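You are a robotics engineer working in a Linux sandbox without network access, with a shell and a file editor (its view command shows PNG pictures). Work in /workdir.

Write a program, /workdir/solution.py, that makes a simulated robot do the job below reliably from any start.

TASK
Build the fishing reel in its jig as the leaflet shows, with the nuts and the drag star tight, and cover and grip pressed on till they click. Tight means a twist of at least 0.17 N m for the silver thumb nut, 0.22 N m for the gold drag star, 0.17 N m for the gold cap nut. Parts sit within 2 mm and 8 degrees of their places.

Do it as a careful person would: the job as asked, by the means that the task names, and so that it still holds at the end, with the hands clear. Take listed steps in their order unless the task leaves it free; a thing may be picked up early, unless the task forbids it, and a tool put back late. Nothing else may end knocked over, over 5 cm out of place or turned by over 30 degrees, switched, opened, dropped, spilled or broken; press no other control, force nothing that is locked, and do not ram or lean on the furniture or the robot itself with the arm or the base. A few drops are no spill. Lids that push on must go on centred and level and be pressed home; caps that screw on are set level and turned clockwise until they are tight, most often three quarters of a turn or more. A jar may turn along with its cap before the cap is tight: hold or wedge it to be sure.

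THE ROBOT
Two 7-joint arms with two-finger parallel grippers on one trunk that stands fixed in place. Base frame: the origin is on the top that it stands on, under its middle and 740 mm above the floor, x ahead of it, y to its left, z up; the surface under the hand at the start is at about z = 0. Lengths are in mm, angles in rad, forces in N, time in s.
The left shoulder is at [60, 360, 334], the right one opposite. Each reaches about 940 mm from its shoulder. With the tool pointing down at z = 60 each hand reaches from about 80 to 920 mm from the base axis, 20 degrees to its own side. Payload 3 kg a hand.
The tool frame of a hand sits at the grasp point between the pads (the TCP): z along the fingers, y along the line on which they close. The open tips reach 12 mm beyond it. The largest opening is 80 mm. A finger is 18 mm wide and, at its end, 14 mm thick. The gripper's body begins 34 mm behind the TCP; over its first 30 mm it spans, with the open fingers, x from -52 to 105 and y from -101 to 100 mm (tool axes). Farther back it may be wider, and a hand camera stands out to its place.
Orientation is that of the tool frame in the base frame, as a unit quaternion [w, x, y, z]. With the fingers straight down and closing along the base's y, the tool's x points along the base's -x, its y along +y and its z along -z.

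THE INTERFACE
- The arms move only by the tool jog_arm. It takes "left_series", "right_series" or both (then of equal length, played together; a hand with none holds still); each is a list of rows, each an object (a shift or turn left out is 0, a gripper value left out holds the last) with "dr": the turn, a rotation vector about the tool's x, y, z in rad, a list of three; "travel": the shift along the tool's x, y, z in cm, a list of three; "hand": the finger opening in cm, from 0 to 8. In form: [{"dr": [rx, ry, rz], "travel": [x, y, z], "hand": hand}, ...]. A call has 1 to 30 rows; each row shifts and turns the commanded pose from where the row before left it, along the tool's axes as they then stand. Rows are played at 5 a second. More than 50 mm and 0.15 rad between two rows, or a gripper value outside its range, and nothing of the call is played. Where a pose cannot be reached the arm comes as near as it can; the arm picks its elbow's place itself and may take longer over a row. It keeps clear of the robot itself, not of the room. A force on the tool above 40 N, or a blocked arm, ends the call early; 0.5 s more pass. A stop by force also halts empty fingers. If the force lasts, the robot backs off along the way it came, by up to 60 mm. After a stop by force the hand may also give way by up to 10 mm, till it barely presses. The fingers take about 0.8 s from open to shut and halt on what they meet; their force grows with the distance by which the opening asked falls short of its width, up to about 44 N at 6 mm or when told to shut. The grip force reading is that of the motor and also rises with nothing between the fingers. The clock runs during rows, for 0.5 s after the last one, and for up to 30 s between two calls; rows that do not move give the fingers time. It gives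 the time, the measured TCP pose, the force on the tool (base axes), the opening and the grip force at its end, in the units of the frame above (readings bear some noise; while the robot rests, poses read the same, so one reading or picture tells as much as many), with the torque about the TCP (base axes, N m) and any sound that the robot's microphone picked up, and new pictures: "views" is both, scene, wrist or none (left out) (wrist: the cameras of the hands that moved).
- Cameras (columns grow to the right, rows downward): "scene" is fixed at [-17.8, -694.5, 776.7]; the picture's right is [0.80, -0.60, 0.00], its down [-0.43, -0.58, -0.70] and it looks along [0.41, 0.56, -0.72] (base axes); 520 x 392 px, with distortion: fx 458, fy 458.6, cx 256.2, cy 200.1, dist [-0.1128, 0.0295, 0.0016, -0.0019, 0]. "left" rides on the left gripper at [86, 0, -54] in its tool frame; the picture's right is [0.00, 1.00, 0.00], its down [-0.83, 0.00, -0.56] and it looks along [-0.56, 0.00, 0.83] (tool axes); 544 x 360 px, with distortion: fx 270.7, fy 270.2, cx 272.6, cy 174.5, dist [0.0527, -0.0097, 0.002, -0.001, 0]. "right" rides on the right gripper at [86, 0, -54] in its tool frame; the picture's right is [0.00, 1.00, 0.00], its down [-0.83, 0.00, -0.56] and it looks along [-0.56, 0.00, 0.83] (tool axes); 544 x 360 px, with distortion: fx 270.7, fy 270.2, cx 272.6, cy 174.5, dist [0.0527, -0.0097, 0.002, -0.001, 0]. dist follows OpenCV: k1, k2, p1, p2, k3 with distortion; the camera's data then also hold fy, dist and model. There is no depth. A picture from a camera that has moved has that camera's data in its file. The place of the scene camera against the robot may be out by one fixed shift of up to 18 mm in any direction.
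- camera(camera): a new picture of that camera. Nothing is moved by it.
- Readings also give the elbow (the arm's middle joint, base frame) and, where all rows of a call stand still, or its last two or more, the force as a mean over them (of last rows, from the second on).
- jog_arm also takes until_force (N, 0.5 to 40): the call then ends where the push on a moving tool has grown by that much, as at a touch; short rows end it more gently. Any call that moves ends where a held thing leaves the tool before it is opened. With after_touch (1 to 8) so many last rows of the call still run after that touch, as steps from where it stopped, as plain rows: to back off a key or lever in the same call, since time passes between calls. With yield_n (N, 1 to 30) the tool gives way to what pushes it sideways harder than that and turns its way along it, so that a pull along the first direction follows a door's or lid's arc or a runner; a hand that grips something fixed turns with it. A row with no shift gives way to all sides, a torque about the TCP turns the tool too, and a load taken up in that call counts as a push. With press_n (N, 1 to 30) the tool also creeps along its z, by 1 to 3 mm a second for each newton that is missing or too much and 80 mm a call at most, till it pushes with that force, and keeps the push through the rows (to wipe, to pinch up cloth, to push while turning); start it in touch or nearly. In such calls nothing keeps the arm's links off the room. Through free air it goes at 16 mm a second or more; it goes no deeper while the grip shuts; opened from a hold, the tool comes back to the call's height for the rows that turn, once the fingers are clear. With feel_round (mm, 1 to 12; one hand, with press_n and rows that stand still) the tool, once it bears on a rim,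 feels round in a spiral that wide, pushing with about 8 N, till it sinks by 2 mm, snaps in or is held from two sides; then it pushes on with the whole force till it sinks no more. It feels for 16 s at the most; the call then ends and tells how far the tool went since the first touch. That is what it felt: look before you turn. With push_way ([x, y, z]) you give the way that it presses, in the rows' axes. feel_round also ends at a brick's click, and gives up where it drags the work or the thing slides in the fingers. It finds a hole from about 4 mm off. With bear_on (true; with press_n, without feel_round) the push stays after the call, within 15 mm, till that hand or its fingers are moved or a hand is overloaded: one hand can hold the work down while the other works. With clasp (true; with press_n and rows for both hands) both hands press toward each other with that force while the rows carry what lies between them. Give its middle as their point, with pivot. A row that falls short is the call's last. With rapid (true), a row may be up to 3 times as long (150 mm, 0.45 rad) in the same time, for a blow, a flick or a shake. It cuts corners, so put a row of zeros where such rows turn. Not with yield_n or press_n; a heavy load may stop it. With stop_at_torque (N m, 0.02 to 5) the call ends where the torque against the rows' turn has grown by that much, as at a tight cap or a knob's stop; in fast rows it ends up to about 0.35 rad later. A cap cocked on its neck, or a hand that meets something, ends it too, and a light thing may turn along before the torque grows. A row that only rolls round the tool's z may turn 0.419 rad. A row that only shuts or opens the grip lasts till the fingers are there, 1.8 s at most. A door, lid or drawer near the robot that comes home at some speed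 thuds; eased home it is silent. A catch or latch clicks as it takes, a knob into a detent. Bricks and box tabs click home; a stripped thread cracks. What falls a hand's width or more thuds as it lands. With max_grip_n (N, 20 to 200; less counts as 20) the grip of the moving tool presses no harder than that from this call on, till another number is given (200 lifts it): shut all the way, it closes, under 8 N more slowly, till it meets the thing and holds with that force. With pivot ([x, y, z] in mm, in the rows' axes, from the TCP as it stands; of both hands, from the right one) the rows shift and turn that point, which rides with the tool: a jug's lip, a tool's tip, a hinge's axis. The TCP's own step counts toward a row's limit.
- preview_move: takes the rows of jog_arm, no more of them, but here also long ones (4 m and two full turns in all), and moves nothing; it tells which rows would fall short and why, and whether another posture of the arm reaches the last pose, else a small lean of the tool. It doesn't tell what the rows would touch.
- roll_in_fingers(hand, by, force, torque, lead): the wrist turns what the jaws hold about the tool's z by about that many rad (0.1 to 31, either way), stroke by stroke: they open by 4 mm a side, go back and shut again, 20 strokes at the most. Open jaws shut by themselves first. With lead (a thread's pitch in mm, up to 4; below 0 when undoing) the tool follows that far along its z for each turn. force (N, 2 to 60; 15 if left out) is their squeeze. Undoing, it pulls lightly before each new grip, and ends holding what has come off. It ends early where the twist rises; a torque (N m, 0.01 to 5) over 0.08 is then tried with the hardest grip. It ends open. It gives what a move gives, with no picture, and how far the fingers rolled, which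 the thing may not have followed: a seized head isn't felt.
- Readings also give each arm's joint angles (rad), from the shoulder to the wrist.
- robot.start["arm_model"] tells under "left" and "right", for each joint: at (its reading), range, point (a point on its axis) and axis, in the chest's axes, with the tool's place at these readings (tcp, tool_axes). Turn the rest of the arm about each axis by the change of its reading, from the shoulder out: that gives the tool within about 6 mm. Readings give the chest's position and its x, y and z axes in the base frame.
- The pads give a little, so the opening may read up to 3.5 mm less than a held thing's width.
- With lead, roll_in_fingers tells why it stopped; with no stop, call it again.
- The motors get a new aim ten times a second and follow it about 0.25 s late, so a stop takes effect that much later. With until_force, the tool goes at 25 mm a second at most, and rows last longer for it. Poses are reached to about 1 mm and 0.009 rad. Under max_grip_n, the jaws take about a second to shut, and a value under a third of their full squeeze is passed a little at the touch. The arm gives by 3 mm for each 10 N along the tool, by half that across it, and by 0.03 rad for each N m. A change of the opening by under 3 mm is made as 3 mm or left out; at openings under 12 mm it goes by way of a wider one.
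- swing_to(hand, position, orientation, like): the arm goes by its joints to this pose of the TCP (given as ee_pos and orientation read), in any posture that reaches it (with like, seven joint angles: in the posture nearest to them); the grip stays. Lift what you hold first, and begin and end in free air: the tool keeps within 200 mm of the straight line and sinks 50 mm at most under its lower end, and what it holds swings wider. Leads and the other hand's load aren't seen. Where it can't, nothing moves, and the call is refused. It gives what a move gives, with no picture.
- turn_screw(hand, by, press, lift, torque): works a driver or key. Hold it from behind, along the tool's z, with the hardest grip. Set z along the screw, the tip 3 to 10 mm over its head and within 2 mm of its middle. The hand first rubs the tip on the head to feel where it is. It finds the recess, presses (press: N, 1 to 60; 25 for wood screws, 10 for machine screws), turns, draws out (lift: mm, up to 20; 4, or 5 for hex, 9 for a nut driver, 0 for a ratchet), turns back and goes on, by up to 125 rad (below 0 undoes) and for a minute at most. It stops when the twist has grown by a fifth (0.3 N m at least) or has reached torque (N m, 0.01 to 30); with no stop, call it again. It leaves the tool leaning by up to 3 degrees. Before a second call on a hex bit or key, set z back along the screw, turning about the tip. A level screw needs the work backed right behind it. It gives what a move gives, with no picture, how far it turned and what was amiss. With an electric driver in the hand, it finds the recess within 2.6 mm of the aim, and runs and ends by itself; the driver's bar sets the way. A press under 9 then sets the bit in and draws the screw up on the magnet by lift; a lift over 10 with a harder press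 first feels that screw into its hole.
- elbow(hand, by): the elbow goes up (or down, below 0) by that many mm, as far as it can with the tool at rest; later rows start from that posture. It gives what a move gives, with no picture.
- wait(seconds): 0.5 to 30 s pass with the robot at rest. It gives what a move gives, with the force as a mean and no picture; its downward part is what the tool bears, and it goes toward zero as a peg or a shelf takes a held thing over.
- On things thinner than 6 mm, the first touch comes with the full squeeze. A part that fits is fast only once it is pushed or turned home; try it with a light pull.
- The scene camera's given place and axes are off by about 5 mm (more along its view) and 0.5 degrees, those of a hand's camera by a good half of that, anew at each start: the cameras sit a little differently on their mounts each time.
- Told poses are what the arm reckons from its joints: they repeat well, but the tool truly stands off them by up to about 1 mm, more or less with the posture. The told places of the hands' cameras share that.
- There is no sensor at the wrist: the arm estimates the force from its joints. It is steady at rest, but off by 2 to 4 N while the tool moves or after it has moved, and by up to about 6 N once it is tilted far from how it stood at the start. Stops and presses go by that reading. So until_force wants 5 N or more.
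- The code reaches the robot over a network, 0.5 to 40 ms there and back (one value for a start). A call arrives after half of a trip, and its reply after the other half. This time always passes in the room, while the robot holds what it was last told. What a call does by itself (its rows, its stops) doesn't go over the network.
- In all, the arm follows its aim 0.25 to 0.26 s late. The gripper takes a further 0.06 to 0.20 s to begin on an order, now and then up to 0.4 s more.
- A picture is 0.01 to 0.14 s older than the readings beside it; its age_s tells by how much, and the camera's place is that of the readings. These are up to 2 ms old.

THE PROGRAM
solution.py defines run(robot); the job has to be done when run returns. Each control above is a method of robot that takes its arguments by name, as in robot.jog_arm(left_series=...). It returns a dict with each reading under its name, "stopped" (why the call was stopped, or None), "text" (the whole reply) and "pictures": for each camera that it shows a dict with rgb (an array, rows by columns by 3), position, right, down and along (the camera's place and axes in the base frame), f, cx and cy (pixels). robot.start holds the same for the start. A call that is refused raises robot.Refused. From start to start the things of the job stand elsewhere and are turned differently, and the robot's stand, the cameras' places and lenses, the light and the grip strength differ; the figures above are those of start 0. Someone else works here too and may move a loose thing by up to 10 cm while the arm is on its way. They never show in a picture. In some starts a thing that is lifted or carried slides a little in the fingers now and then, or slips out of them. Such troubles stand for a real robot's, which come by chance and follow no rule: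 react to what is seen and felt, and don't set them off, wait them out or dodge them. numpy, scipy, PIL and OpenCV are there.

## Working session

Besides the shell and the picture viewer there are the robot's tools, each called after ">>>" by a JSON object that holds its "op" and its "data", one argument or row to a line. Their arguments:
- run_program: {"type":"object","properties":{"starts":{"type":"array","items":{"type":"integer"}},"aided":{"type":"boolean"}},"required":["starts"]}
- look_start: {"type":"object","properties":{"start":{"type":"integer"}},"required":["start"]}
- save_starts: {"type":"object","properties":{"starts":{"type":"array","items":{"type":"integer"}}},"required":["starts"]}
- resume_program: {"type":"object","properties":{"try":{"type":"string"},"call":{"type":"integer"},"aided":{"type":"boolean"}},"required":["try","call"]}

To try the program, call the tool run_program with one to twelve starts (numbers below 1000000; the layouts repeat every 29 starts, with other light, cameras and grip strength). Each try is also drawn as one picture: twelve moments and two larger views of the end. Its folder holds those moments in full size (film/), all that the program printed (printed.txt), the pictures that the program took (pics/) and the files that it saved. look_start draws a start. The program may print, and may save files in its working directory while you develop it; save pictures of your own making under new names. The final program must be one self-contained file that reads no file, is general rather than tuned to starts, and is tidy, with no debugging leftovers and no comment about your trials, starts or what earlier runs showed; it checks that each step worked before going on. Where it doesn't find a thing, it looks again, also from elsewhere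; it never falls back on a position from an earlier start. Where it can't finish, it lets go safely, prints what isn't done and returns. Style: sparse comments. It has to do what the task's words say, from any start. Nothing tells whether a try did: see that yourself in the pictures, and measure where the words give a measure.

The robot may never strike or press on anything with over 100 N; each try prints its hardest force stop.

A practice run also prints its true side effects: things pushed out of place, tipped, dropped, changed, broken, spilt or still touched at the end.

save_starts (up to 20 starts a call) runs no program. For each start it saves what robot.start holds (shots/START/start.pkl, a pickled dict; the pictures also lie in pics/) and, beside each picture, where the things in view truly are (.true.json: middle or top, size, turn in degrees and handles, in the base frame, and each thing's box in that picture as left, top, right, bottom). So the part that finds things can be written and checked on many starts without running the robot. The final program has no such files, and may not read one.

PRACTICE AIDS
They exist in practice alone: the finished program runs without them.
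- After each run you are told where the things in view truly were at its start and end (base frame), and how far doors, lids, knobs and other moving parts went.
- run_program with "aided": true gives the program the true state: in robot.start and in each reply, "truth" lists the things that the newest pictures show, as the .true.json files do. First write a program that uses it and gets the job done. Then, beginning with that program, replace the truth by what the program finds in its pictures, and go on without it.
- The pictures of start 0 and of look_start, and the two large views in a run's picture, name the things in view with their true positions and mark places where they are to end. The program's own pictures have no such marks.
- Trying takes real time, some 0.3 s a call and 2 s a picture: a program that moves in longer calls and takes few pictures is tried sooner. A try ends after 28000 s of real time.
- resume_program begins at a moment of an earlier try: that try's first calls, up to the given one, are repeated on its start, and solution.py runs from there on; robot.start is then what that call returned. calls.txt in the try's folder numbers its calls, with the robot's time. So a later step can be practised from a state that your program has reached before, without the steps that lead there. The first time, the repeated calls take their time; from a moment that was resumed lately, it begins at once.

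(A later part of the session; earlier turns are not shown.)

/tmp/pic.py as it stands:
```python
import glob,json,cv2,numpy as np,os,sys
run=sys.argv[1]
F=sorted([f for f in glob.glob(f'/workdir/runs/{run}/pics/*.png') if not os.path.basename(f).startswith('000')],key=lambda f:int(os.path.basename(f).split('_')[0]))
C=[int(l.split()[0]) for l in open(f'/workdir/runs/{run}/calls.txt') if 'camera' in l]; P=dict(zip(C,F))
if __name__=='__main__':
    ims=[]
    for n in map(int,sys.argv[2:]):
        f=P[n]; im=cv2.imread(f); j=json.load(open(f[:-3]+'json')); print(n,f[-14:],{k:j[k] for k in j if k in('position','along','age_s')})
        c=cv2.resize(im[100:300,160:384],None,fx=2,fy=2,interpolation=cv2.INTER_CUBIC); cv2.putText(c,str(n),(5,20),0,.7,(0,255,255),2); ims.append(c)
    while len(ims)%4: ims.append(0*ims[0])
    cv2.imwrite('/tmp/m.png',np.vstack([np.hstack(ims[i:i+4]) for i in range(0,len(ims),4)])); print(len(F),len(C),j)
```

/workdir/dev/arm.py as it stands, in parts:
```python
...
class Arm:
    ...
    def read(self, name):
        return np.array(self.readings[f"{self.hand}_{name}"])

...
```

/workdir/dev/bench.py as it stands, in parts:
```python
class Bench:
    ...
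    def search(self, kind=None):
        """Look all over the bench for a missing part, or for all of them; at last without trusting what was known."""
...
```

```bash
cd /workdir/dev; cat arm.py; sed -n 445,470p ../runs/039_start20/calls.txt | tr '\n' ';'
```

```text
CLUTTER, GENTLE = 110.0, 20


class Trouble(Exception):
    """A step did not go as planned."""


class Refusal(Trouble):
    """The robot turned a call down and did not move."""


class Cramped(Trouble):
    """There is no way to do it with the usual margins."""


class Arm:
    def __init__(self, robot, readings, hand, room):
        self.robot, self.readings, self.hand, self.room = robot, readings, hand, room
        self.side = 1 if hand == "left" else -1
        self.chain = Chain(readings["arm_model"][hand], np.array(readings["chest position"]), readings["chest axes"])
        self.aim = self.tool
        self.mount, self.white = np.eye(4), white_of(readings["pictures"][hand])
        room.trunk.append(Thing("arm base", pose(self.chain.point[0] * [1, 1, 0])))
        self.other = self.load = self.load_pose = self.load_seen = self.load_gap = self.load_down = None
        self.shut, self.clicks, self.shunned, self.daring = False, 0, [], 0
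        rests = [pose([x, y * self.side, z], DOWN) for x, y, z in ((320, 360, 660), (390, 330, 380), (330, 40, 380))]
        self.rests = self.chain.solve(np.array(rests), swivel=0.0)[0]
        self.home = self.rests[0]

    def read(self, name):
        return np.array(self.readings[f"{self.hand}_{name}"])

    @property
    def tool(self):
        return pose(self.read("ee_pos"), Rotation.from_quat(self.read("orientation"), scalar_first=True).as_matrix())

    @property
    def joints(self):
        return self.read("joint angles")

    @property
    def gap(self):
        return float(self.read("finger_gap"))

    @property
    def parked(self):
        return np.abs(self.joints - self.home).max() < 0.15

    def call(self, name, **arguments):
        try:
            reply = getattr(self.robot, name)(**arguments)
        except self.robot.Refused as refusal:
            raise Refusal(f"{name} was refused: {refusal}") from None
        self.readings.update(reply)
        self.clicks += any(sound in str(reply.get("heard")) for sound in ("snap", "click"))
        return reply

    def look(self):
        picture = self.call("camera", camera=self.hand)["pictures"][self.hand]
        view = View(picture, self.hand, self.tool, self.gap, self.mount, self.white)
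        clouds = [apply(self.tool, cloud) for cloud in finger_clouds(self.gap)] + [apply(self.other.tool, BODY_CORNERS)]
        for arm, count in ((self, 13), (self.other, 19)):
            _, balls, radii = link_balls(arm.chain, arm.joints)
            clouds += [ball + radius * OUTLOOKS[::5] for ball, radius in zip(balls[0, 1:count], radii[1:])]
        for cloud in clouds:
            view.cover(view.bare, cloud, 3)
        return view

    def path(self, goals, step, twist):
        poses = [self.aim]
        for goal in goals:
            at = poses[-1]
            shift, rot = goal[:3, 3] - at[:3, 3], rotvec(at[:3, :3].T @ goal[:3, :3])
            n = int(max(1, np.ceil(np.linalg.norm(shift) / step - 0.01), np.ceil(np.linalg.norm(rot) / twist)))
            share = np.arange(1, n + 1)[:, None] / n
            poses += list(pose(at[:3, 3] + share * shift, at[:3, :3] @ turn(share * rot)))
        return np.array(poses)

    def jog(self, *goals, step=30.0, twist=0.14, **options):
        """Straight moves through the goals; the reply tells whether they were stopped."""
        poses = self.path(goals, step, twist)
        frames = poses @ pose(options.get("pivot", (0, 0, 0)))
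        rows = [{"dr": rotvec(move[:3, :3]).tolist(), "travel": (move[:3, 3] / 10).tolist()} for move in inv(frames[:-1]) @ frames[1:]]
        for i in range(0, len(rows), 30):
            reply = self.call("jog_arm", **{f"{self.hand}_series": rows[i:i + 30]}, **options)
            short = "out of reach" in reply["text"]
            if reply["stopped"] or short:
                poses = self.path(goals, 0.2, 0.003)
                poses = poses[[np.linalg.norm((poses - self.tool)[:, :3] * [60, 60, 60, 1], axis=(1, 2)).argmin()]]
                break
        self.aim = poses[-1]
        if short or "measured" in (reply["stopped"] or "") or np.linalg.norm((self.aim - self.tool)[:3, 3]) > 15:
            self.aim = self.tool
        self.mind_load()
        return reply

    def move(self, *goals, **options):
        reply = self.jog(*goals, **options)
        if reply["stopped"] or np.linalg.norm(self.tool[:3, 3] - goals[-1][:3, 3]) > 4:
            raise Trouble(f"the {self.hand} arm did not get through: {reply['stopped'] or 'out of reach'}")

    def grip(self, gap, force=GENTLE):
        self.call("jog_arm", **{f"{self.hand}_series": [{"hand": float(np.clip(gap, 0, 80)) / 10}]}, max_grip_n=force)
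        self.shut = gap == 0

    @property
    def lost_load(self):
        return bool(self.load) and self.gap < self.load_gap - 2

    def mind_load(self):
        if self.lost_load:
            raise Trouble(f"the {self.load.kind} slipped out")

    def link_room(self, q, beside):
        """Distance of the arm from the walls and tall things, and from where the robot would stop it for its own sake."""
        tools, balls, radii = link_balls(self.chain, q)
        moving, size, tall = balls[:, 6:], radii[6:], self.room.points([self.load])
        room = np.minimum(self.room.wall_distance(moving) - np.repeat([22, 7], [7, 6]) + self.daring / 2, moving[..., 2] - 15)
        room = np.minimum(room, cKDTree(tall[tall[:, 2] > 40]).query(moving, distance_upper_bound=150)[0]) - size
        far_tool, far, far_radii = link_balls(self.other.chain, beside)
        far = np.vstack([far[0], apply(far_tool[0], np.array([[0, -65, -70], [0, 65, -70], [85, 0, -65], [0, 0, -20]]))])
        far_radii = np.r_[far_radii, 58, 58, 32, 55]
        own = [(np.linalg.norm(balls[:, 13:, None] - balls[:, None, :7], axis=3) - radii[13:, None] - radii[:7]).min(2) - 30,
               (np.linalg.norm(moving[:, :, None] - far, axis=3) - size[:, None] - far_radii).min(2) - 15,
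               hand_distance(into_tools(tools, balls[:, :11]), self.gap) - radii[:11] - np.repeat([22, 0], [3, 8]),
               hand_distance(into_tools(tools, far), self.gap) - far_radii - 26]
        return np.minimum(room.min(1), np.hstack(own).min(1) + self.daring)

    def postures(self, goals, swivels=(0.0, 0.6, -0.6, 1.2, -1.2)):
        """A posture for each tool pose, and its cost (infinite where there is none)."""
        best, cost = np.zeros((len(goals), 7)), np.full(len(goals), np.inf)
        for swivel in swivels:
            todo = np.flatnonzero(cost > 0.3 + abs(swivel) / 2)
            if not len(todo):
                break
            q, slack = self.chain.solve(goals[todo], swivel=swivel)
            room = self.link_room(q, self.other.home)
            new = abs(swivel) / 2 + 6 * np.maximum(0, 0.25 - slack) + np.maximum(0, 25 - room) / 12
            new += np.maximum(0, 300 - np.linalg.norm((goals[todo, :3, 3] - self.chain.point[0])[:, :2], axis=1)) / 50
            new += sum(8 * (np.abs(q - bad)[:, :6].max(1) < 0.3) for bad in self.shunned)
            new[(slack < 0.04) | (room < 2)] = np.inf
            better = new < cost[todo]
            best[todo[better]], cost[todo[better]] = q[better], new[better]
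        return best, cost

    def tool_room(self, tools):
        """Distance of the hand and its load from the things on the bench."""
        points = self.room.points([self.load])
        room = np.minimum(*self.room.hand_room(tools, self.gap, points))
        if self.load:
            held = from_tools(tools @ self.load_pose, self.load.shape.shell[::3])
            room = np.minimum(room, cKDTree(points).query(held, distance_upper_bound=30)[0].min(1) - 2)
            room = np.minimum(room, np.minimum(held[..., 2] - self.room.floor(held, 3), self.room.wall_distance(held)).min(1))
        return room

    def free_room(self, q, beside):
        return np.minimum(self.tool_room(self.chain.forward(q)[0]), self.link_room(q, beside) + 8)

    def waypoints(self, q, count):
        """Postures above and behind this one, and so many random ones round it."""
        tool = self.chain.forward(q)[0][0]
        out = unit((tool[:3, 3] - self.chain.point[0]) * [1, 1, 0])
        shifts = [up * Z + far * out for up, far in product((50, 130, 230), (-50, 0, 60, 140))]
        shifts += [-50 * tool[:3, 2], -130 * tool[:3, 2], *RANDOM.normal(40 * Z, 50, (count, 3))]
        found, slack = self.chain.solve(shifted(tool, np.array(shifts)), q, rounds=25)
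        bent = q + (self.rests[1] - q) * RANDOM.random((count, 1)) * 0.6 + RANDOM.normal(0, 0.3, (count, 7))
        return np.vstack([found[slack > 0.03], bent[self.chain.slack(bent).min(1) > 0.1]])

    def route(self, goal):
        """Postures between which the arm can swing clear of everything, ending with the goal."""
        for count, margin in ((0, 15), (30, 15), (60, 10)):
            nodes = np.vstack([self.joints, goal, self.rests, self.waypoints(self.joints, count), self.waypoints(goal, count)])
            room = self.free_room(nodes, self.other.joints)
            keep = (room > margin - 3) | (np.arange(len(nodes)) < 2)
            path = self.connect(nodes[keep], room[keep] - 3, margin)
            if path:
                return nodes[keep][path[1:]]
        raise Cramped(f"the {self.hand} arm has no free way")

    def connect(self, nodes, room, margin):
        """The shortest free chain of nodes from the first to the second; only close to a node may it be as tight as there."""
        tools = self.chain.forward(nodes)[0]
        lowest = from_tools(tools @ self.load_pose, self.load.shape.corners)[..., 2].min(1) if self.load else np.inf
        depth = np.clip(CLUTTER - np.minimum(tools[:, 2, 3] - 15, lowest), 0, 30)
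        across = np.linalg.norm(tools[:, None, :2, 3] - tools[:, :2, 3], axis=2)
        length, checked = np.linalg.norm(nodes[:, None] - nodes, axis=2) + 0.6 + across * (depth[:, None] + depth) / 2500, set()
        for _ in range(250):
            total, before = dijkstra(length, indices=0, return_predecessors=True)
            if np.isinf(total[1]):
                break
            path = [1]
            while path[0]:
                path.insert(0, before[path[0]])
            for a, b in set(zip(path, path[1:])) - checked:
                n = int(4 + np.linalg.norm(tools[a, :3, 3] - tools[b, :3, 3]) / 12 + np.abs(nodes[a] - nodes[b]).max() * 10)
                need = np.minimum(((np.arange(n)[:, None] * [1, -1] + [0, n - 1]) * 1.5 + room[[a, b]]).min(1), margin)
                if (self.free_room(np.linspace(nodes[a], nodes[b], n), self.other.joints) < need).any():
                    length[a, b] = length[b, a] = 0
                else:
                    checked.add((a, b))
            if checked.issuperset(zip(path, path[1:])):
                return path
        return None

    def travel(self, q, tool=None):
        """Swing to the posture; one that cannot be got to is shunned from then on."""
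        self.shunned.append(q)
        if not any(self.follow(self.route(q), tool) for _ in range(4)):
            raise Trouble(f"the {self.hand} arm does not keep to its way")
        self.shunned.pop()

    def follow(self, nodes, tool):
        """Go through the postures in short swings; False if the robot bends the arm otherwise on the way."""
        stops = [self.joints]
        for node in nodes:
            stops += list(np.linspace(stops[-1], node, int(np.abs(node - stops[-1])[:6].max() / 0.9) + 2)[1:])
        for last, stop in zip(stops, stops[1:]):
            if np.abs(np.subtract(*link_balls(self.chain, [self.joints, last])[1])).max() > 40:
                return False
            way = self.chain.forward(np.linspace(self.joints, stop, 6)[1:])[0]
            if tool is not None and stop is stops[-1]:
                way[-1] = tool
            try:
                self.swing(way[-1], stop)
            except Refusal:
                self.move(*way)
        return True

    def swing(self, goal, q):
        reply = self.call("swing_to", hand=self.hand, position=goal[:3, 3].tolist(), like=q.tolist(),
                          orientation=Rotation.from_matrix(goal[:3, :3]).as_quat(scalar_first=True).tolist())
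        self.aim = self.tool if reply["stopped"] else goal
        if reply["stopped"]:
            raise Trouble(f"the {self.hand} arm was stopped: {reply['stopped']}")
        self.mind_load()

    def park(self):
        if not self.parked:
            self.travel(self.home)
445 857.8 s jog_arm;446 858.7 s jog_arm;447 860.0 s jog_arm;448 861.4 s jog_arm;449 862.7 s jog_arm;450 863.6 s jog_arm;451 864.9 s jog_arm;452 866.2 s jog_arm;453 867.8 s jog_arm;454 868.7 s jog_arm;455 870.0 s jog_arm;456 871.3 s jog_arm;457 872.6 s jog_arm;458 873.6 s jog_arm;459 874.9 s jog_arm;460 876.2 s jog_arm;461 877.5 s jog_arm;462 879.0 s jog_arm;463 880.3 s jog_arm;464 881.6 s jog_arm;465 883.1 s jog_arm;466 884.0 s jog_arm;467 885.3 s jog_arm;468 886.7 s jog_arm;469 888.0 s jog_arm;470 888.9 s jog_arm;
```

```bash
cd /workdir/dev; cat view.py scout.py plan.py; grep -n '"frame"' -A4 parts.py; grep -n '"head plate"' -A4 parts.py; grep -n '"nut"' -A2 parts.py
```

```text
def sample(image, pixels, how=cv2.INTER_LINEAR):
    return cv2.remap(image, pixels.astype(np.float32), None, how, borderMode=cv2.BORDER_REPLICATE)


def blur(image, sigma):
    return cv2.GaussianBlur(image.astype(np.float32), (0, 0), sigma)


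def above(value, level, width):
    return np.clip((value - level) / (2 * width) + 0.5, 0, 1)


def white_of(picture):
    """The camera's colour cast, read from the open grey fingers in the picture's corners."""
    corners = np.log(blur(picture["rgb"], 1.5) + 6)[-25:, np.r_[:60, -60:0]].reshape(-1, 3)
    grey = corners[corners.mean(1) >= np.median(corners.mean(1))].mean(0)
    return np.exp(np.clip(grey - grey.mean(), -0.12, 0.12)).astype(np.float32)


class View:
    """One picture of a hand camera."""

    def __init__(self, picture, hand, tool, gap, mount, white):
        self.hand, self.tool, self.gap, self.mount = hand, tool, gap, mount
        self.rgb, self.white = picture["rgb"], white
        self.size = np.array(self.rgb.shape[1::-1])
        self.focal = np.array([picture["f"], picture.get("fy", picture["f"])])
        self.centre = np.array([picture["cx"], picture["cy"]])
        self.dist = np.array(picture.get("dist", np.zeros(5)), float)
        axes = Rotation.from_matrix(np.c_[picture["right"], picture["down"], picture["along"]]).as_matrix()
        self.told = pose(picture["position"], axes)
        self.tone = np.log(blur(self.rgb, 0.6) / white + 14) @ np.float32([[0.33, 1.3, 0.6], [0.34, -1.3, 0.6], [0.33, 0, -1.2]])
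        self.bare = np.pad(np.ones(self.size[::-1] - 4, np.uint8), 2)
        self.free = self.bare

    @property
    def frame(self):
        return self.told @ self.mount

    @property
    def eye(self):
        return self.frame[:3, 3]

    def project(self, points):
        return self.pixels(apply(inv(self.frame), points))

    def pixels(self, p):
        depth = np.maximum(p[..., 2], 1e-3)
        x, y = np.clip(p[..., 0] / depth, -1.5, 1.5), np.clip(p[..., 1] / depth, -1.5, 1.5)
        k1, k2, p1, p2, k3 = self.dist.tolist()
        r = x * x + y * y
        radial = 1 + r * (k1 + r * (k2 + r * k3))
        bent = [x * radial + 2 * p1 * x * y + p2 * (r + 2 * x * x), y * radial + 2 * p2 * x * y + p1 * (r + 2 * y * y)]
        return np.stack(bent, -1) * self.focal.astype(p.dtype) + self.centre.astype(p.dtype)

    def rays(self, pixels):
        plain = (np.reshape(pixels, (-1, 1, 2)).astype(float) - self.centre) / self.focal
        plain = cv2.undistortPoints(plain, np.eye(3), self.dist)[:, 0]
        return unit(np.c_[plain, np.ones(len(plain))]) @ self.frame[:3, :3].T

    def cells(self, pixels):
        """Row and column of each pixel; those outside the picture get its rim, which is never free."""
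        index = np.clip(pixels + 0.5, 0, self.size - 1).astype(np.int32)
        return index[..., 1], index[..., 0]

    def frames(self, points, radius=0.0):
        """Whether balls round these points reach into the picture."""
        p = apply(inv(self.frame), points)
        return (np.abs(p[..., :2]) < p[..., 2:] * self.size / self.focal / 2 + radius).all(-1) & (p[..., 2] > 0)

    def shows(self, points):
        return (self.free[self.cells(self.project(points))] > 0) & self.frames(points)

    def cover(self, mask, points, margin):
        """Blank the outline of a convex cloud of points."""
        p = apply(inv(self.frame), points)
        if not self.frames(points).all():
            ends = p[::max(1, len(p) // 8)]
            p = np.vstack([p, np.linspace(ends[:, None], ends[None], 25).reshape(-1, 3)])
        p = p[p[:, 2] > 5]
        if len(p):
            outline = cv2.convexHull(np.round(self.pixels(p)).astype(np.int32))
            cv2.fillConvexPoly(mask, outline, 0)
            if margin:
                cv2.polylines(mask, [outline], True, 0, 2 * margin)

    def screen(self, things, target=None):
        """Leave out the pixels of these things, or only of their pieces that may hide the target."""
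        self.free = self.bare.copy()
        limit, level = (np.linalg.norm(target.middle - self.eye), target.points[:, 2].min() + 2) if target else (np.inf, -np.inf)
        for thing in things:
            if thing.kind.endswith("board") or not self.frames(thing.middle, 1.5 * thing.shape.radius):
                continue
            for cloud in thing.shape.clouds[thing.shape.slab:]:
                cloud = apply(thing.pose, cloud)
                if np.linalg.norm(cloud.mean(0) - self.eye) < limit and cloud[:, 2].max() > level:
                    self.cover(self.free, cloud, round(1.5 + thing.shape.cell))

    @cached_property
    def evidence(self):
        """Per pixel, from -100 to 100: each material facing up and facing aside, then edges of 8 slants."""
        light = np.log(blur(self.rgb, 0.6) / self.white + 8)
        red, blue, light = light[..., 0] - light[..., 1], light[..., 2] - light[..., 1], light.mean(2)
        mat = above(-red, 0.08, 0.03) * above(red, -0.45, 0.1) * above(blue, -0.3, 0.05)
        wood = above(red, 0.1, 0.03) * above(-blue, 0.2, 0.04) * above(blue, -0.6, 0.05)
        ground = (mat + wood)[::4, ::4] + 1e-3
        level = blur(ground * (light - 0.33 * wood)[::4, ::4], 10) / blur(ground, 10)
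        light = light - cv2.resize(level, self.size)
        grey = above(-np.hypot(red + 0.01, np.minimum(blue, np.maximum(blue - 0.08, 0))), -0.085, 0.035)
        bright, dark = above(light, 0.6, 0.15), above(-light, 0.75, 0.25)
        gold = above(red, -0.03, 0.05) * np.maximum(above(-blue, 0.6, 0.06), above(-blue, 0.17, 0.05) * above(light, 0.72, 0.08))
        braid = above(-red, 0.45, 0.1)
        silver = np.maximum(grey * above(light, 0.2, 0.15), bright * (1 - gold) * above(blue, -0.17, 0.04))
        black = np.maximum(grey * above(-light, -0.7, 0.15), 0.8 * dark * (1 - gold) * (1 - braid))
        plain = (mat + wood) * above(light - 0.33 * wood, -0.3, 0.15)
        maps = [2 * gold - 1, np.maximum(2 * gold - 1, 0.6 * dark - 0.6),
                2 * silver - 1, np.maximum(grey, silver) * 0.8 - 0.2 * plain - np.maximum(gold, braid),
                2 * black - 1, 2 * black - 1, 2 * braid - 1, np.maximum(2 * braid - 1, dark - 1),
                wood - mat, np.maximum(wood - mat, dark - 1), 1 - 2 * mat, 1 - 2 * (mat + wood)]
        across, down = (cv2.Sobel(self.tone, -1, i, 1 - i, scale=0.125) for i in (1, 0))
        xx, xy, yy = ((a * b).sum(2) for a, b in ((across, across), (across, down), (down, down)))
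        for angle in np.arange(8) * np.pi / 8:
            c, s = np.float32([np.cos(angle), np.sin(angle)])
            steep = np.sqrt(np.maximum(c * c * xx + 2 * c * s * xy + s * s * yy, 0))
            steep = np.maximum(steep - 1.2 * np.sqrt(np.maximum(xx + yy - steep ** 2, 0)) - 0.015, 0)
            maps.append(1.6 * blur(steep / (steep + 0.08), 0.6) - 0.35)
        return np.dstack([(100 * np.clip(layer, -1, 1)).astype(np.int8) for layer in maps])

    def edge_offsets(self, pixels, normals, reach):
        """Distance along each normal to the likeliest edge, and how strong that edge is."""
        steps = np.arange(-reach - 1, reach + 1.1, 0.5)
        across = normals[:, ::-1] * [1, -1]
        line = pixels[:, None] + steps[:, None] * normals[:, None]
        profile = sum(sample(self.tone, line + s * across[:, None], cv2.INTER_CUBIC) for s in (-1, 0, 1)) / 3
        slope = np.linalg.norm(profile[:, 2:] - profile[:, :-2], axis=2)
        left, mid, right = slope[:, :-2], slope[:, 1:-1], slope[:, 2:]
        steps = steps[2:-2]
        merit = np.where((mid >= left) & (mid >= right), mid / (mid + 0.15), 0) * np.exp(-0.7 * (steps / reach) ** 2)
        pick = np.arange(len(pixels)), merit.argmax(1)
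        shift = 0.25 * (right[pick] - left[pick]) / np.maximum(2 * mid[pick] - left[pick] - right[pick], 1e-6)
        return steps[pick[1]] + np.clip(shift, -0.25, 0.25), mid[pick] * (merit[pick] > 0)
class Scout:
    """Chooses where the hand cameras look from."""

    def __init__(self, arms, room):
        self.arms, self.room = arms, room

    def sees(self, arm, q, tools, points, screens):
        """For each tool pose, which points its camera has in free view."""
        eyes = from_tools(tools, CAMERA[None])
        p = into_tools(tools, points) - CAMERA
        depth = p @ CAMERA_AXIS
        down = p @ np.cross(CAMERA_AXIS, Y)
        seen = (np.abs(p[..., 1]) < 0.9 * depth) & (down > -0.58 * depth) & (down < 0.24 * depth)
        _, own, radii = link_balls(arm.chain, q)
        far = link_balls(arm.other.chain, arm.other.home)[1][0]
        ways = unit(points - eyes)
        for ball, radius in [*zip(own[:, :11].swapaxes(0, 1), radii), *zip(far[:6], radii)]:
            to_ball = ball.reshape(-1, 1, 3) - eyes
            along = np.clip((to_ball * ways).sum(2), 0, np.linalg.norm(points - eyes, axis=2))
            seen &= np.linalg.norm(to_ball - along[..., None] * ways, axis=2) > radius
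        for thing in screens:
            back = inv(thing.pose)
            for row, eye in zip(seen, eyes):
                row[row] = ~thing.shape.hides(apply(back, points[row]), apply(back, eye[0]))
        return seen

    def stances(self, arm, tools, swivels):
        """Those of the tool poses that the arm can take, with postures and costs."""
        q, cost = arm.postures(tools, swivels)
        ok = np.isfinite(cost)
        if ok.any():
            ok[ok] = arm.free_room(q[ok], arm.other.home) > 12
        return tools[ok], q[ok], cost[ok], ok

    def bench_cells(self):
        cells = np.array(list(product(range(35, 630, 30), range(-570, 700, 30), [10.0])))
        keep = (self.room.wall_distance(cells) > 10) & (np.linalg.norm(cells[:, :2], axis=1) > 65)
        for arm in self.arms:
            keep &= np.linalg.norm((cells - arm.chain.point[0])[:, :2], axis=1) > 105
        beside = apply(inv(self.room.leaflet.pose), cells)
        return cells[keep & self.room.on_bench(cells) & ((beside[:, 0] < -5) | (np.abs(beside[:, 2]) > 215))]

    def survey(self, times=2, offset=0.0):
        """Pictures that show each spot of the bench so many times."""
        cells, options, seen = self.bench_cells(), [], []
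        for arm in self.arms:
            targets = product(np.arange(120, 560, 85) + offset, arm.side * (np.arange(-40, 560, 85) + offset), [0])
            tools = np.vstack([view_poses(t, [310], [3, 22], range(0, 360, 45)) for t in np.array(list(targets))])
            tools, q, cost, _ = self.stances(arm, tools, (0.0,))
            ways = from_tools(tools, CAMERA[None]) - cells
            clear = self.sees(arm, q, tools, cells, [self.room.leaflet, *self.room.trunk])
            seen.append(clear & (np.linalg.norm(ways, axis=2) < 430))
            options += zip([arm] * len(q), tools, q, cost)
        seen, costs = np.vstack(seen), np.array([o[3] for o in options])
        eyes = np.array([apply(o[1], CAMERA) for o in options])
        wanted, chosen = np.full(len(cells), times), []
        while True:
            gain = seen @ np.maximum(wanted, 0) ** 0.5 / (1 + costs / 3)
            best = gain.argmax()
            if gain[best] < 1.5:
                break
            chosen.append(options[best])
            wanted -= seen[best]
            seen[np.linalg.norm(eyes - eyes[best], axis=1) < 70] &= ~seen[best]
        views = []
        while chosen:
            arm, tool, q, _ = chosen.pop(int(np.argmin([np.linalg.norm(o[2] - o[0].joints) + 9 * o[0].side for o in chosen])))
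            views += self.look_from(arm, tool, q)
        return views

    def look_from(self, arm, tool, q):
        try:
            arm.other.park()
            arm.travel(q, tool)
        except Trouble:
            arm.mind_load()
            return []
        return [arm.look()]

    def look_at(self, target, distance=150, earlier=(), slope=15, arms=None, without=()):
        """A close picture of the target, from another side than the earlier ones."""
        target, options = np.array(target, float), []
        distances, slopes = distance + np.array([0, 40, 90, 170]), np.clip(slope + np.array([0, -14, 14]), 0, 55)
        tools = view_poses(target, distances, slopes, range(0, 360, 30))
        price = np.array([0.7 * i + 0.3 * (j > 0) + 0.25 * RANDOM.random() for i, j, _ in product(range(4), range(3), range(12))])
        ways = unit(from_tools(tools, CAMERA[None])[:, 0] - target)
        for view in earlier:
            price += 6 * np.maximum(0, deg(45) - np.arccos(np.clip(ways @ unit(view.eye - target), -1, 1)))
        rim = target + np.vstack([12 * np.eye(3), -12 * np.eye(3)[:2]])
        screens = [t for t in self.room.things(without) if np.linalg.norm(t.middle - target) < 120 + t.shape.radius]
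        for arm in arms or self.arms:
            free, q, cost, ok = self.stances(arm, tools, (0.0, 0.7, -0.7))
            if len(q):
                hidden = 1 - self.sees(arm, q, free, rim, screens).mean(1)
                cost += price[ok] + 6 * hidden + 0.15 * np.linalg.norm(q - arm.joints, axis=1)
                options += [(c + 0.4 * (not arm.other.parked), arm, t, p) for c, t, p in zip(cost, free, q)]
        for _, arm, tool, q in sorted(options, key=lambda o: o[0])[:4]:
            for view in self.look_from(arm, tool, q):
                return [view]
        return []
Plan = namedtuple("Plan", "cost arm width gap pick pick_joints goal place_joints drop hold")
RISES = np.array([0, 3, 6, 10, 14, 18, 23, 28, 34, 41, 50, 62, 76, 92, 110.0])
HOVER, STROKE = 45.0, deg(72)


@cache
def holds_of(kind, site, lean):
    """The site's frames, and the ways to set the leaning pads on it: cost, tool pose, and the frames that allow it."""
    frames = pose([*site.at, 0]) @ spin(deg(site.azimuths))
    offsets = lattice(np.arange(-9, 10, 3), [0], np.arange(site.low - 10, site.high + 13, 1.5)).reshape(-1, 3)
    tools = pose(offsets, turn(Y * deg(lean)) @ DOWN)
    line = into_tools(tools, np.arange(site.low + 0.25, site.high, 0.5)[:, None] * Z)
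    touch = (np.abs(line[..., 0]) < 7.5) & (np.abs(line[..., 2] - 2) < 9.6)
    share = np.minimum(touch.sum(1) / 2 / min(site.high - site.low, 15), 1)
    middle = (line * touch[..., None]).sum(1) / np.maximum(touch.sum(1), 1)[:, None]
    costs = site.cost + 3 * (1 - share) + 0.08 * np.abs(middle[:, 0]) + 0.04 * np.abs(middle[:, 2] - 2)
    holds = []
    for i in sorted(np.flatnonzero(share > 0.4), key=lambda i: costs[i]):
        fits = hand_distance(into_tools(frames @ tools[i], shape_of(kind).shell), site.width + 4).min(1) > 1.4
        holds += [(costs[i], tools[i], fits)] * bool(fits.any())
    return frames, holds


def downs_of(part):
    """Ways for a part to rest: as usual, else on its side."""
    sides = [down for down in part.shape.rests if abs(down @ usual_down(part.kind)) < 0.5]
    return usual_down(part.kind), *[down if part.kind in SPINS else unit(down * [1, 0, 1]) for down in sides[:1]]


def squeeze_cost(room, over):
    return np.where((room > 0.8) & (over > 0.3), 0.5 * np.maximum(0, 4 - room) ** 1.5 + np.maximum(0, 2 - over), np.inf)


class Planner:
    """Finds an arm and a hold with which a part can be both picked up and set down."""

    def __init__(self, arms, room):
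        self.arms, self.room = arms, room

    def reach(self, arm, tools, rise, roll=0.0):
        """Postures for the tool poses from which the arm can rise and roll on, and their costs."""
        flat = tools.reshape(-1, 4, 4)
        q, cost = np.zeros((len(flat), 7)), np.full(len(flat), np.inf)
        stretch = np.linalg.norm(flat[:, :3, 3] - arm.chain.point[0], axis=1)
        ok = (flat[:, 2, 2] < -0.4) & (stretch < 900)
        if ok.any():
            q[ok], cost[ok] = arm.postures(flat[ok])
        cost += np.maximum(0, stretch - 600) / 200
        for turning in range(1 + bool(roll)):
            ok = np.isfinite(cost)
            if ok.any():
                there, slack = arm.chain.rolled(q[ok], roll) if turning else arm.chain.solve(shifted(flat[ok], Z * rise), q[ok], rounds=16)
                fine = (slack > 0.05 + 0.25 * turning) & (arm.link_room(there, arm.other.home) > 2)
                cost[ok] += np.where(fine, 4 * np.maximum(0, 0.25 - slack), np.inf)
        return q.reshape(*tools.shape[:-2], 7), cost.reshape(tools.shape[:-2])

    def swept(self, tools, gap, points, rises):
        """The cost of each tool pose at each rise, for a hand that comes straight down to it."""
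        room, over = self.room.hand_room(shifted(tools[:, None], rises[:, None] * Z).reshape(-1, 4, 4), gap, points, 6.0)
        room = np.minimum.accumulate(room.reshape(len(tools), -1)[:, ::-1], 1)[:, ::-1]
        return squeeze_cost(room, over.reshape(room.shape))

    def pick_costs(self, tools, width, part, others):
        gaps = np.minimum(width + np.array([14, 7]), 80)
        costs = [self.swept(tools, gap, np.vstack([others, part.points]), np.array([0, 12, 27, HOVER]))[:, 0] for gap in gaps]
        shut = self.swept(tools, width, others, np.zeros(1))[:, 0]
        return np.min(costs, 0) + shut / 2, gaps[np.argmin(costs, 0)]

    def place_costs(self, tools, width, others, drop, roll, limit=np.inf):
        gap, costs = min(width + 6, 80), np.full((len(tools), len(RISES)), np.inf)
        ok = self.swept(tools, gap, others, RISES[RISES <= drop][-1:])[:, 0] < limit
        if ok.any():
            costs[ok] = self.swept(tools[ok], gap, others, RISES) + np.where(RISES <= drop, 0.06 * RISES, np.inf)
            for angle in np.linspace(0, roll, 4)[1:] if roll else ():
                costs[ok, 0] = np.maximum(costs[ok, 0], self.swept(tools[ok] @ spin(angle), gap, others, RISES[:1])[:, 0])
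        return costs.min(1), RISES[costs.argmin(1)]

    def plan(self, part, goals, lean=0, drop=0, rise=HOVER, roll=0.0, limit=np.inf, prices=0.0):
        """The best way to bring the part to one of the goals, or None."""
        uphill = np.arctan2(part.pose[2, 1], part.pose[2, 0]) * (part.kind not in SPINS)
        starts, best = part.pose @ spin(uphill) @ twins(part.kind), None
        others = self.room.points([part])
        ends = [others[cKDTree(places[:, :3, 3]).query(others)[0] < 260] for places in (starts, goals)]
        leans = [0] if roll else (-8, *range(-180, 180, 15))
        for price, site, slant in sorted((site.cost + abs(slant - lean) / 20, site, slant) for site in SITES[part.kind] for slant in leans):
            frames = pose([*site.at, 0]) @ spin(deg(site.azimuths))
            sides = [places[:, None] @ frames for places in (starts, goals)]
            height = RANDOM.uniform(site.low, site.high) if self.arms[0].daring else site.high
            rough = [side @ pose(Z * height, turn(Y * deg(slant)) @ DOWN) for side in sides]
            if price >= limit or not ((rough[0][..., 2, 2] < -0.4).any(0) & (rough[1][..., 2, 2] < -0.4).any(0)).any():
                continue
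            picks = np.array([self.reach(arm, rough[0], HOVER)[1] for arm in self.arms])
            if np.isinf(picks).all():
                continue
            later, places = map(np.array, zip(*(self.reach(arm, rough[1], rise, roll) for arm in self.arms)))
            places += np.reshape(prices, (-1, 1))
            for cost, hold, fits in holds_of(part.kind, site, slant)[1]:
                cost += price - site.cost
                if roll and hold[0, 3]:
                    continue
                up, down = costs = picks + np.where(fits, 0, np.inf), places.copy()
                gap, fall = np.zeros(up.shape[1:]), np.zeros(down.shape[1:])
                for k in np.argsort([np.isfinite(side).sum() for side in costs]):
                    least = (cost + costs[k] + costs[1 - k].min(1, keepdims=True)).min(0)
                    use = least < limit
                    costs[k][:, ~use], tools = np.inf, sides[k][use] @ hold
                    if use.any():
                        if k:
                            extra, fall[use] = self.place_costs(tools, site.width, ends[1], drop, roll, limit - least[use])
                        else:
                            extra, gap[use] = self.pick_costs(tools, site.width, part, ends[0])
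                        costs[k][:, use] += extra
                totals = cost + up.min(1) + down.min(1)
                a, f = np.unravel_index(totals.argmin(), totals.shape)
                if totals[a, f] < limit:
                    s, g = up[a, :, f].argmin(), down[a, :, f].argmin()
                    q, check = self.reach(self.arms[a], sides[0][s, f] @ hold, HOVER)
                    if check < picks[a, s, f] + 2:
                        best = Plan(totals[a, f], self.arms[a], site.width, gap[s, f], sides[0][s, f] @ hold, q,
                                    goals[g], later[a][g, f], fall[g, f], frames[f] @ hold)
                        limit = best.cost - 0.15
                    else:
                        picks[a, s, f] += 1
        return best

    def spots(self, part, down, count=3):
        """Level free places in good reach of both arms."""
        cells = lattice(np.arange(150, 520, 15), self.room.jig.pose[1, 3] + np.arange(-360, 361, 15), [0]).reshape(-1, 3)
        size = np.linalg.norm((part.shape.corners - part.shape.middle) @ align(down, -Z)[:2].T, axis=1).max() + 8
        cells[:, 2] = self.room.floor(cells, size)
        points = self.room.points([part])
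        free = cKDTree(points[points[:, 2] < 110, :2]).query(cells[:, :2])[0] - size
        reach = np.array([np.linalg.norm((cells - arm.chain.point[0])[:, :2], axis=1) for arm in self.arms])
        worth = np.minimum(free, 60) - 0.3 * np.maximum(0, 350 - reach.min(0)) - 0.05 * np.maximum(0, reach.max(0) - 550)
        worth -= 30 * (np.linalg.norm((cells - part.middle)[:, :2], axis=1) < 70) * (part.pose[2, :3] @ down < -0.99)
        worth[(cells[:, 2] != self.room.floor(cells, -size)) | (cells[:, 2] > 10) | (free < 10)] = -np.inf
        spots = []
        while len(spots) < count and np.isfinite(worth).any():
            spots.append(cells[worth.argmax()])
            worth[np.linalg.norm(cells - spots[-1], axis=1) < 90] = -np.inf
        return np.reshape(spots, (-1, 3))

    def rest_goals(self, part, down):
        """Poses in which to let the part go, and their prices: one that is turned far may fall the last of the way."""
        stance, shape, tips = pose(rot=align(down, -Z)), part.shape, [np.zeros(3)]
        corners = apply(stance, shape.corners - shape.centroid)
        feet = corners[corners[:, 2] < corners[:, 2].min() + 0.3]
        for way in (X, -X, Y, -Y)[:(2 + 2 * (part.kind in SPINS)) * int(abs(tilt_of(part.pose) - tilt_of(stance)) > 0.7)]:
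            tips.append(np.cross(Z, way) * min(0.55 * np.arctan2((feet @ way).max(), -feet[0, 2]), deg(25)))
        alike = np.eye(4)[None] if abs(down[2]) > 0.9 or part.kind in SPINS else twins(part.kind, 2)
        rots = (spin(deg(np.arange(0, 360, 30)))[:, None, None] @ pose(rot=turn(tips))[:, None] @ stance @ alike).reshape(-1, 4, 4)
        lift = rots[:, :3, :3] @ shape.middle * [-1, -1, 0] - from_tools(rots, shape.corners)[..., 2:].min(1) * Z
        goals = shifted(rots, self.spots(part, down)[:, None] + lift).reshape(-1, 4, 4)
        prices = 1.5 * (np.arange(len(goals) // len(alike)) % len(tips) > 0) + RANDOM.random(len(goals) // len(alike))
        if len(alike) > 1:
            righting = goals @ pose(shape.middle + 6 * X, turn(Y * deg(60)) @ DOWN)
            costs = np.array([self.reach(arm, righting, HOVER)[1] for arm in self.arms]).reshape(2, len(prices), len(alike))
            prices += np.minimum(costs.min(2), 5).sum(0) + np.minimum(costs.min((0, 2)), 10)
        return goals, np.repeat(prices, len(alike))

    def put_down(self, arm):
        """A free place for what the arm holds, and the posture for it."""
        part, others = arm.load, self.room.points()
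        for down in (*downs_of(part), max(part.shape.rests, key=lambda d: -(arm.tool @ arm.load_pose)[2, :3] @ d)):
            goals, prices = self.rest_goals(part, down)
            tools = goals @ inv(arm.load_pose)
            q, cost = self.reach(arm, tools, HOVER)
            ok = np.isfinite(cost)
            if ok.any():
                cost[ok] += self.place_costs(tools[ok], arm.gap, others, 3, 0)[0] + 0.1 * np.linalg.norm(q[ok] - arm.joints, axis=1)
                best = (cost + prices).argmin()
                if np.isfinite(cost[best]):
                    return goals[best], q[best]
        raise Cramped(f"there is no place to put the {part.kind} down")
29:    "frame": [*HEAD_PLATE, *(rod(SILVER, 2.7, 10, 18.5, at) for at in LONG_RODS), rod(SILVER, 3.1, 10, 24),
30-              *(rod(None, 2.9, 6, 10, at) for at in SHORT_RODS)],
31-    "tail plate": TAIL_PLATE,
32-    "nut": [lathe(SILVER, (7, 0), (7, 4), (12.6, 4), (12.6, 14)), rod(None, 2.7, 0, 14)],
33-    "gear": [rod(GOLD, 16.7, 0, 10), bore(10, radius=6.2, chamfer=1)],
28:    "head plate": [*HEAD_PLATE, *(rod(None, 2.9, 0, 10, at) for at in LONG_RODS + SHORT_RODS + [(0, 0)])],
29-    "frame": [*HEAD_PLATE, *(rod(SILVER, 2.7, 10, 18.5, at) for at in LONG_RODS), rod(SILVER, 3.1, 10, 24),
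30-              *(rod(None, 2.9, 6, 10, at) for at in SHORT_RODS)],
31-    "tail plate": TAIL_PLATE,
32-    "nut": [lathe(SILVER, (7, 0), (7, 4), (12.6, 4), (12.6, 14)), rod(None, 2.7, 0, 14)],
--
63:LARGE = ["spool", "head plate", "foot", "crank", "cover", "star"]
64-SMALL = ["bush", "gear", "cap", "pillar", "pillar", "nut", "nut", "pinion", "steel washer", "sleeve",
65-         "black washer", "black washer", "grip"]
66-
67-
32:    "nut": [lathe(SILVER, (7, 0), (7, 4), (12.6, 4), (12.6, 14)), rod(None, 2.7, 0, 14)],
33-    "gear": [rod(GOLD, 16.7, 0, 10), bore(10, radius=6.2, chamfer=1)],
34-    "pinion": [rod(SILVER, 6.5, 0, 12), bore(12, radius=3.2, chamfer=1)],
--
64:SMALL = ["bush", "gear", "cap", "pillar", "pillar", "nut", "nut", "pinion", "steel washer", "sleeve",
65-         "black washer", "black washer", "grip"]
66-
```

```bash
cd /workdir/runs; cat > /tmp/t120.py <<'E'
import glob,sys
for d in sorted(glob.glob('/workdir/runs/03[89]_*')):
    L=[l.split() for l in open(d+'/calls.txt')]
    T=[float(l[1]) for l in L]; K=[l[3] for l in L]
    for i in range(len(L)-30):
        if K[i]=='camera' and (all(k=='jog_arm' for k in K[i+1:i+25]) or (d.endswith('20') and L[i][0]=='589')):
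            print(d[-11:],L[i][0],' '.join('%.1f'%(T[j]-T[j-1]) for j in range(i+1,i+14)))
E
python3 /tmp/t120.py; python3 /tmp/pic.py 039_start20 581 585 587 589 604 606 611 615 | cut -c1-150
```

```text
38_start101 369 2.4 1.0 1.9 0.7 1.2 1.3 1.0 1.3 1.2 1.3 1.0 1.3 1.2
38_start101 609 2.2 1.2 1.9 0.7 1.2 1.3 1.0 1.4 1.2 1.3 1.5 1.3 1.2
38_start101 1131 2.4 1.0 1.4 1.3 1.6 2.3 1.4 2.4 1.5 2.4 0.9 2.4 1.8
38_start101 1329 2.5 1.1 1.4 1.8 1.3 2.4 1.4 2.4 1.1 2.4 1.5 2.3 1.2
038_start91 399 2.1 1.2 1.2 0.9 1.6 0.7 1.4 1.3 1.5 1.3 1.4 1.3 1.5
038_start91 560 2.5 1.1 1.9 0.8 1.3 1.4 0.9 1.3 1.4 1.3 1.0 1.3 1.3
038_start91 986 2.6 1.1 1.4 0.8 1.5 2.5 1.4 2.4 1.7 2.4 0.9 2.4 1.7
038_start91 1121 2.0 1.2 1.3 1.8 1.4 2.3 1.9 2.3 1.4 2.3 1.4 2.4 1.3
038_start95 435 2.6 0.9 1.9 0.7 1.6 1.4 1.4 1.4 1.6 1.3 1.4 1.5 1.7
038_start95 598 2.2 0.9 1.6 0.7 1.7 1.2 1.0 1.3 1.8 1.1 1.0 1.1 1.6
038_start95 1137 2.4 0.9 1.4 0.7 1.5 2.6 1.3 2.4 1.5 2.3 1.0 2.4 2.1
038_start95 1305 2.3 0.9 1.4 0.7 1.7 2.3 1.9 2.3 1.6 2.4 0.9 2.3 1.2
039_start19 373 2.3 0.9 1.2 1.0 1.8 0.7 1.2 1.3 0.9 1.3 1.2 1.3 0.9
039_start19 563 2.2 0.9 1.8 0.8 1.3 1.3 1.4 1.4 1.1 1.3 1.3 1.4 1.3
039_start19 1010 2.2 1.1 1.3 1.2 1.5 1.4 1.6 2.3 1.3 2.4 1.7 2.3 1.5
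039_start19 1179 2.3 0.9 1.8 1.8 1.3 2.3 0.9 2.3 1.2 2.3 0.9 2.3 1.5
039_start20 427 2.4 1.1 1.9 0.7 1.3 1.3 1.5 1.3 1.1 1.3 1.1 1.4 1.3
039_start20 589 2.5 1.7 0.7 0.7 2.2 0.7 2.4 1.5 1.4 1.0 1.7 1.5 4.3
039_start21 373 2.4 0.9 1.4 0.8 1.1 1.4 0.9 1.4 1.1 1.4 1.5 1.3 1.2
039_start21 553 2.3 1.0 1.4 0.7 1.2 1.1 1.5 1.1 1.2 1.4 0.9 1.3 1.1
039_start21 1020 2.4 1.0 1.4 1.3 1.4 2.3 1.4 2.4 1.3 2.4 1.1 2.4 1.4
039_start21 1190 2.1 1.2 1.4 0.7 1.2 2.3 1.4 2.4 1.3 2.4 1.1 2.4 1.1
039_start22 322 2.5 0.9 1.4 0.7 1.3 1.4 1.4 1.3 1.3 1.4 1.4 1.3 1.1
039_start22 481 2.5 1.1 1.4 0.7 1.3 1.1 1.0 1.1 1.3 1.1 1.5 1.3 1.1
039_start22 928 2.7 0.9 1.4 1.3 2.2 2.3 1.5 2.4 1.5 2.3 1.2 2.3 1.5
039_start22 1069 2.1 0.9 1.9 0.7 1.4 2.3 1.1 2.3 1.2 2.3 1.8 2.4 1.3
039_start23 359 2.5 1.0 1.9 0.7 1.4 1.4 1.4 1.4 1.3 1.4 0.9 1.3 1.4
039_start23 545 2.5 1.0 1.9 0.7 1.3 1.4 0.9 1.4 1.3 1.3 1.0 1.3 1.4
039_start23 1015 2.5 0.9 1.4 0.8 1.5 1.3 1.2 1.1 1.6 1.1 1.6 1.1 1.7
039_start23 1232 2.1 1.2 1.3 0.8 1.1 1.6 1.4 1.7 1.3 1.6 1.4 1.5 1.4
581 s/626_left.png {'position': [375.2, 99.2, 69.5], 'along': [0.5598, -0.0005, -0.8287], 'age_s': 0.054}
585 s/630_left.png {'position': [270.7, 99.4, 215.5], 'along': [0.4883, -0.2753, -0.8281], 'age_s': 0.023}
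587 s/632_left.png {'position': [196.0, 99.6, 204.9], 'along': [0.4885, -0.2747, -0.8281], 'age_s': 0.042}
589 s/634_left.png {'position': [196.4, 100.4, 187.8], 'along': [0.4867, -0.2784, -0.828], 'age_s': 0.032}
604 s/649_left.png {'position': [375.8, 119.1, 211.0], 'along': [-0.6636, -0.3877, -0.6398], 'age_s': 0.054}
606 s/651_left.png {'position': [315.1, -21.4, 240.0], 'along': [-0.2808, 0.4976, -0.8207], 'age_s': 0.054}
611 /657_right.png {'position': [164.2, -4.3, 211.5], 'along': [0.6605, 0.3839, -0.6452], 'age_s': 0.047}
615 /661_right.png {'position': [181.7, 108.5, 291.7], 'along': [0.2977, -0.1711, -0.9392], 'age_s': 0.029}
557 557 {'position': [181.7, 108.5, 291.7], 'right': [0.4964, 0.8681, -0.0008], 'down': [0.8155, -0.466, 0.3434], 'along': [0.2977, -0.1711, -0.9392],
```

View /tmp/m.png

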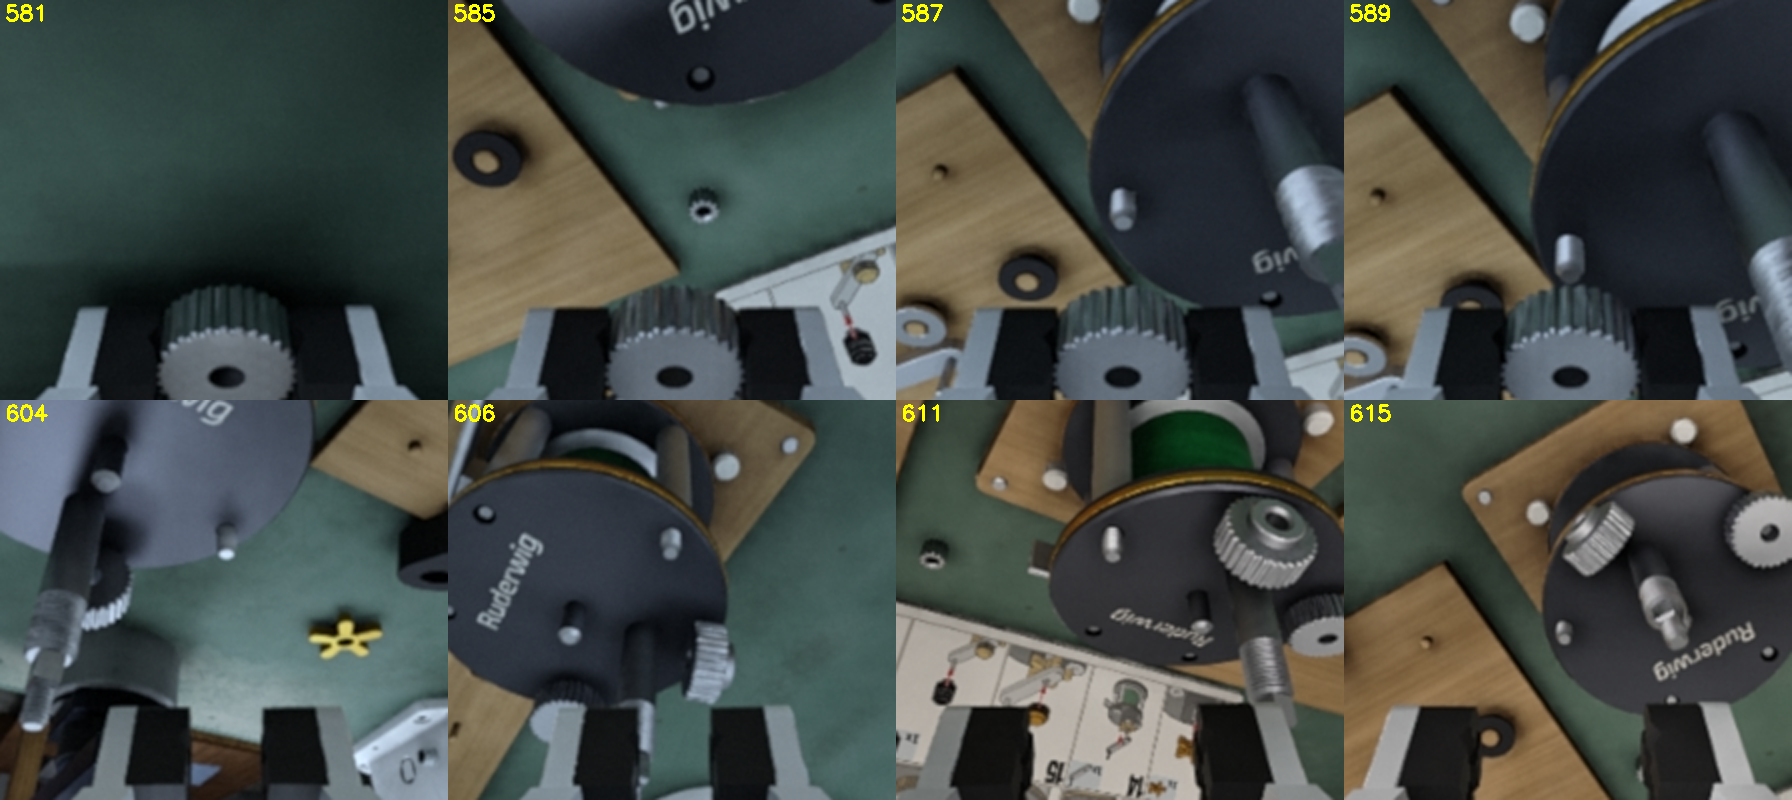

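```bash
cd /workdir/runs; cat > /tmp/t121.py <<'E'
import glob,re
for d in sorted(glob.glob('/workdir/runs/03[3-7]_*')):
    try: L=open(d+'/printed.txt').read().splitlines()
    except: continue
    kind=None; out=[]
    for l in L:
        m=re.search(r'plan (\w+( \w+)?) \[',l)
        if m: 
            if out: print(d[-11:],kind,' | '.join(out))
            kind=m.group(1); out=[]
        if kind in('nut','cap','star'):
            m=re.search(r'held (\[.*?\])',l)
            if m: out.append('h'+m.group(1))
            m=re.search(r'lower (\S+) (\[.*?\]) (\w+)',l)
            if m: out.append('L %s %s %s'%(m.group(1),m.group(2).split()[-1],m.group(3)[0]))
            m=re.search(r'inserted (\[.*?\])',l)
            if m: out.append('I'+m.group(1))
            if 'felt' in l: out.append(l[-40:])
    if out: print(d[-11:],kind,' | '.join(out))
E
python3 /tmp/t121.py | cut -c1-170 | tail -75; grep -l "felt" */printed.txt
```

```text
(no output)
```

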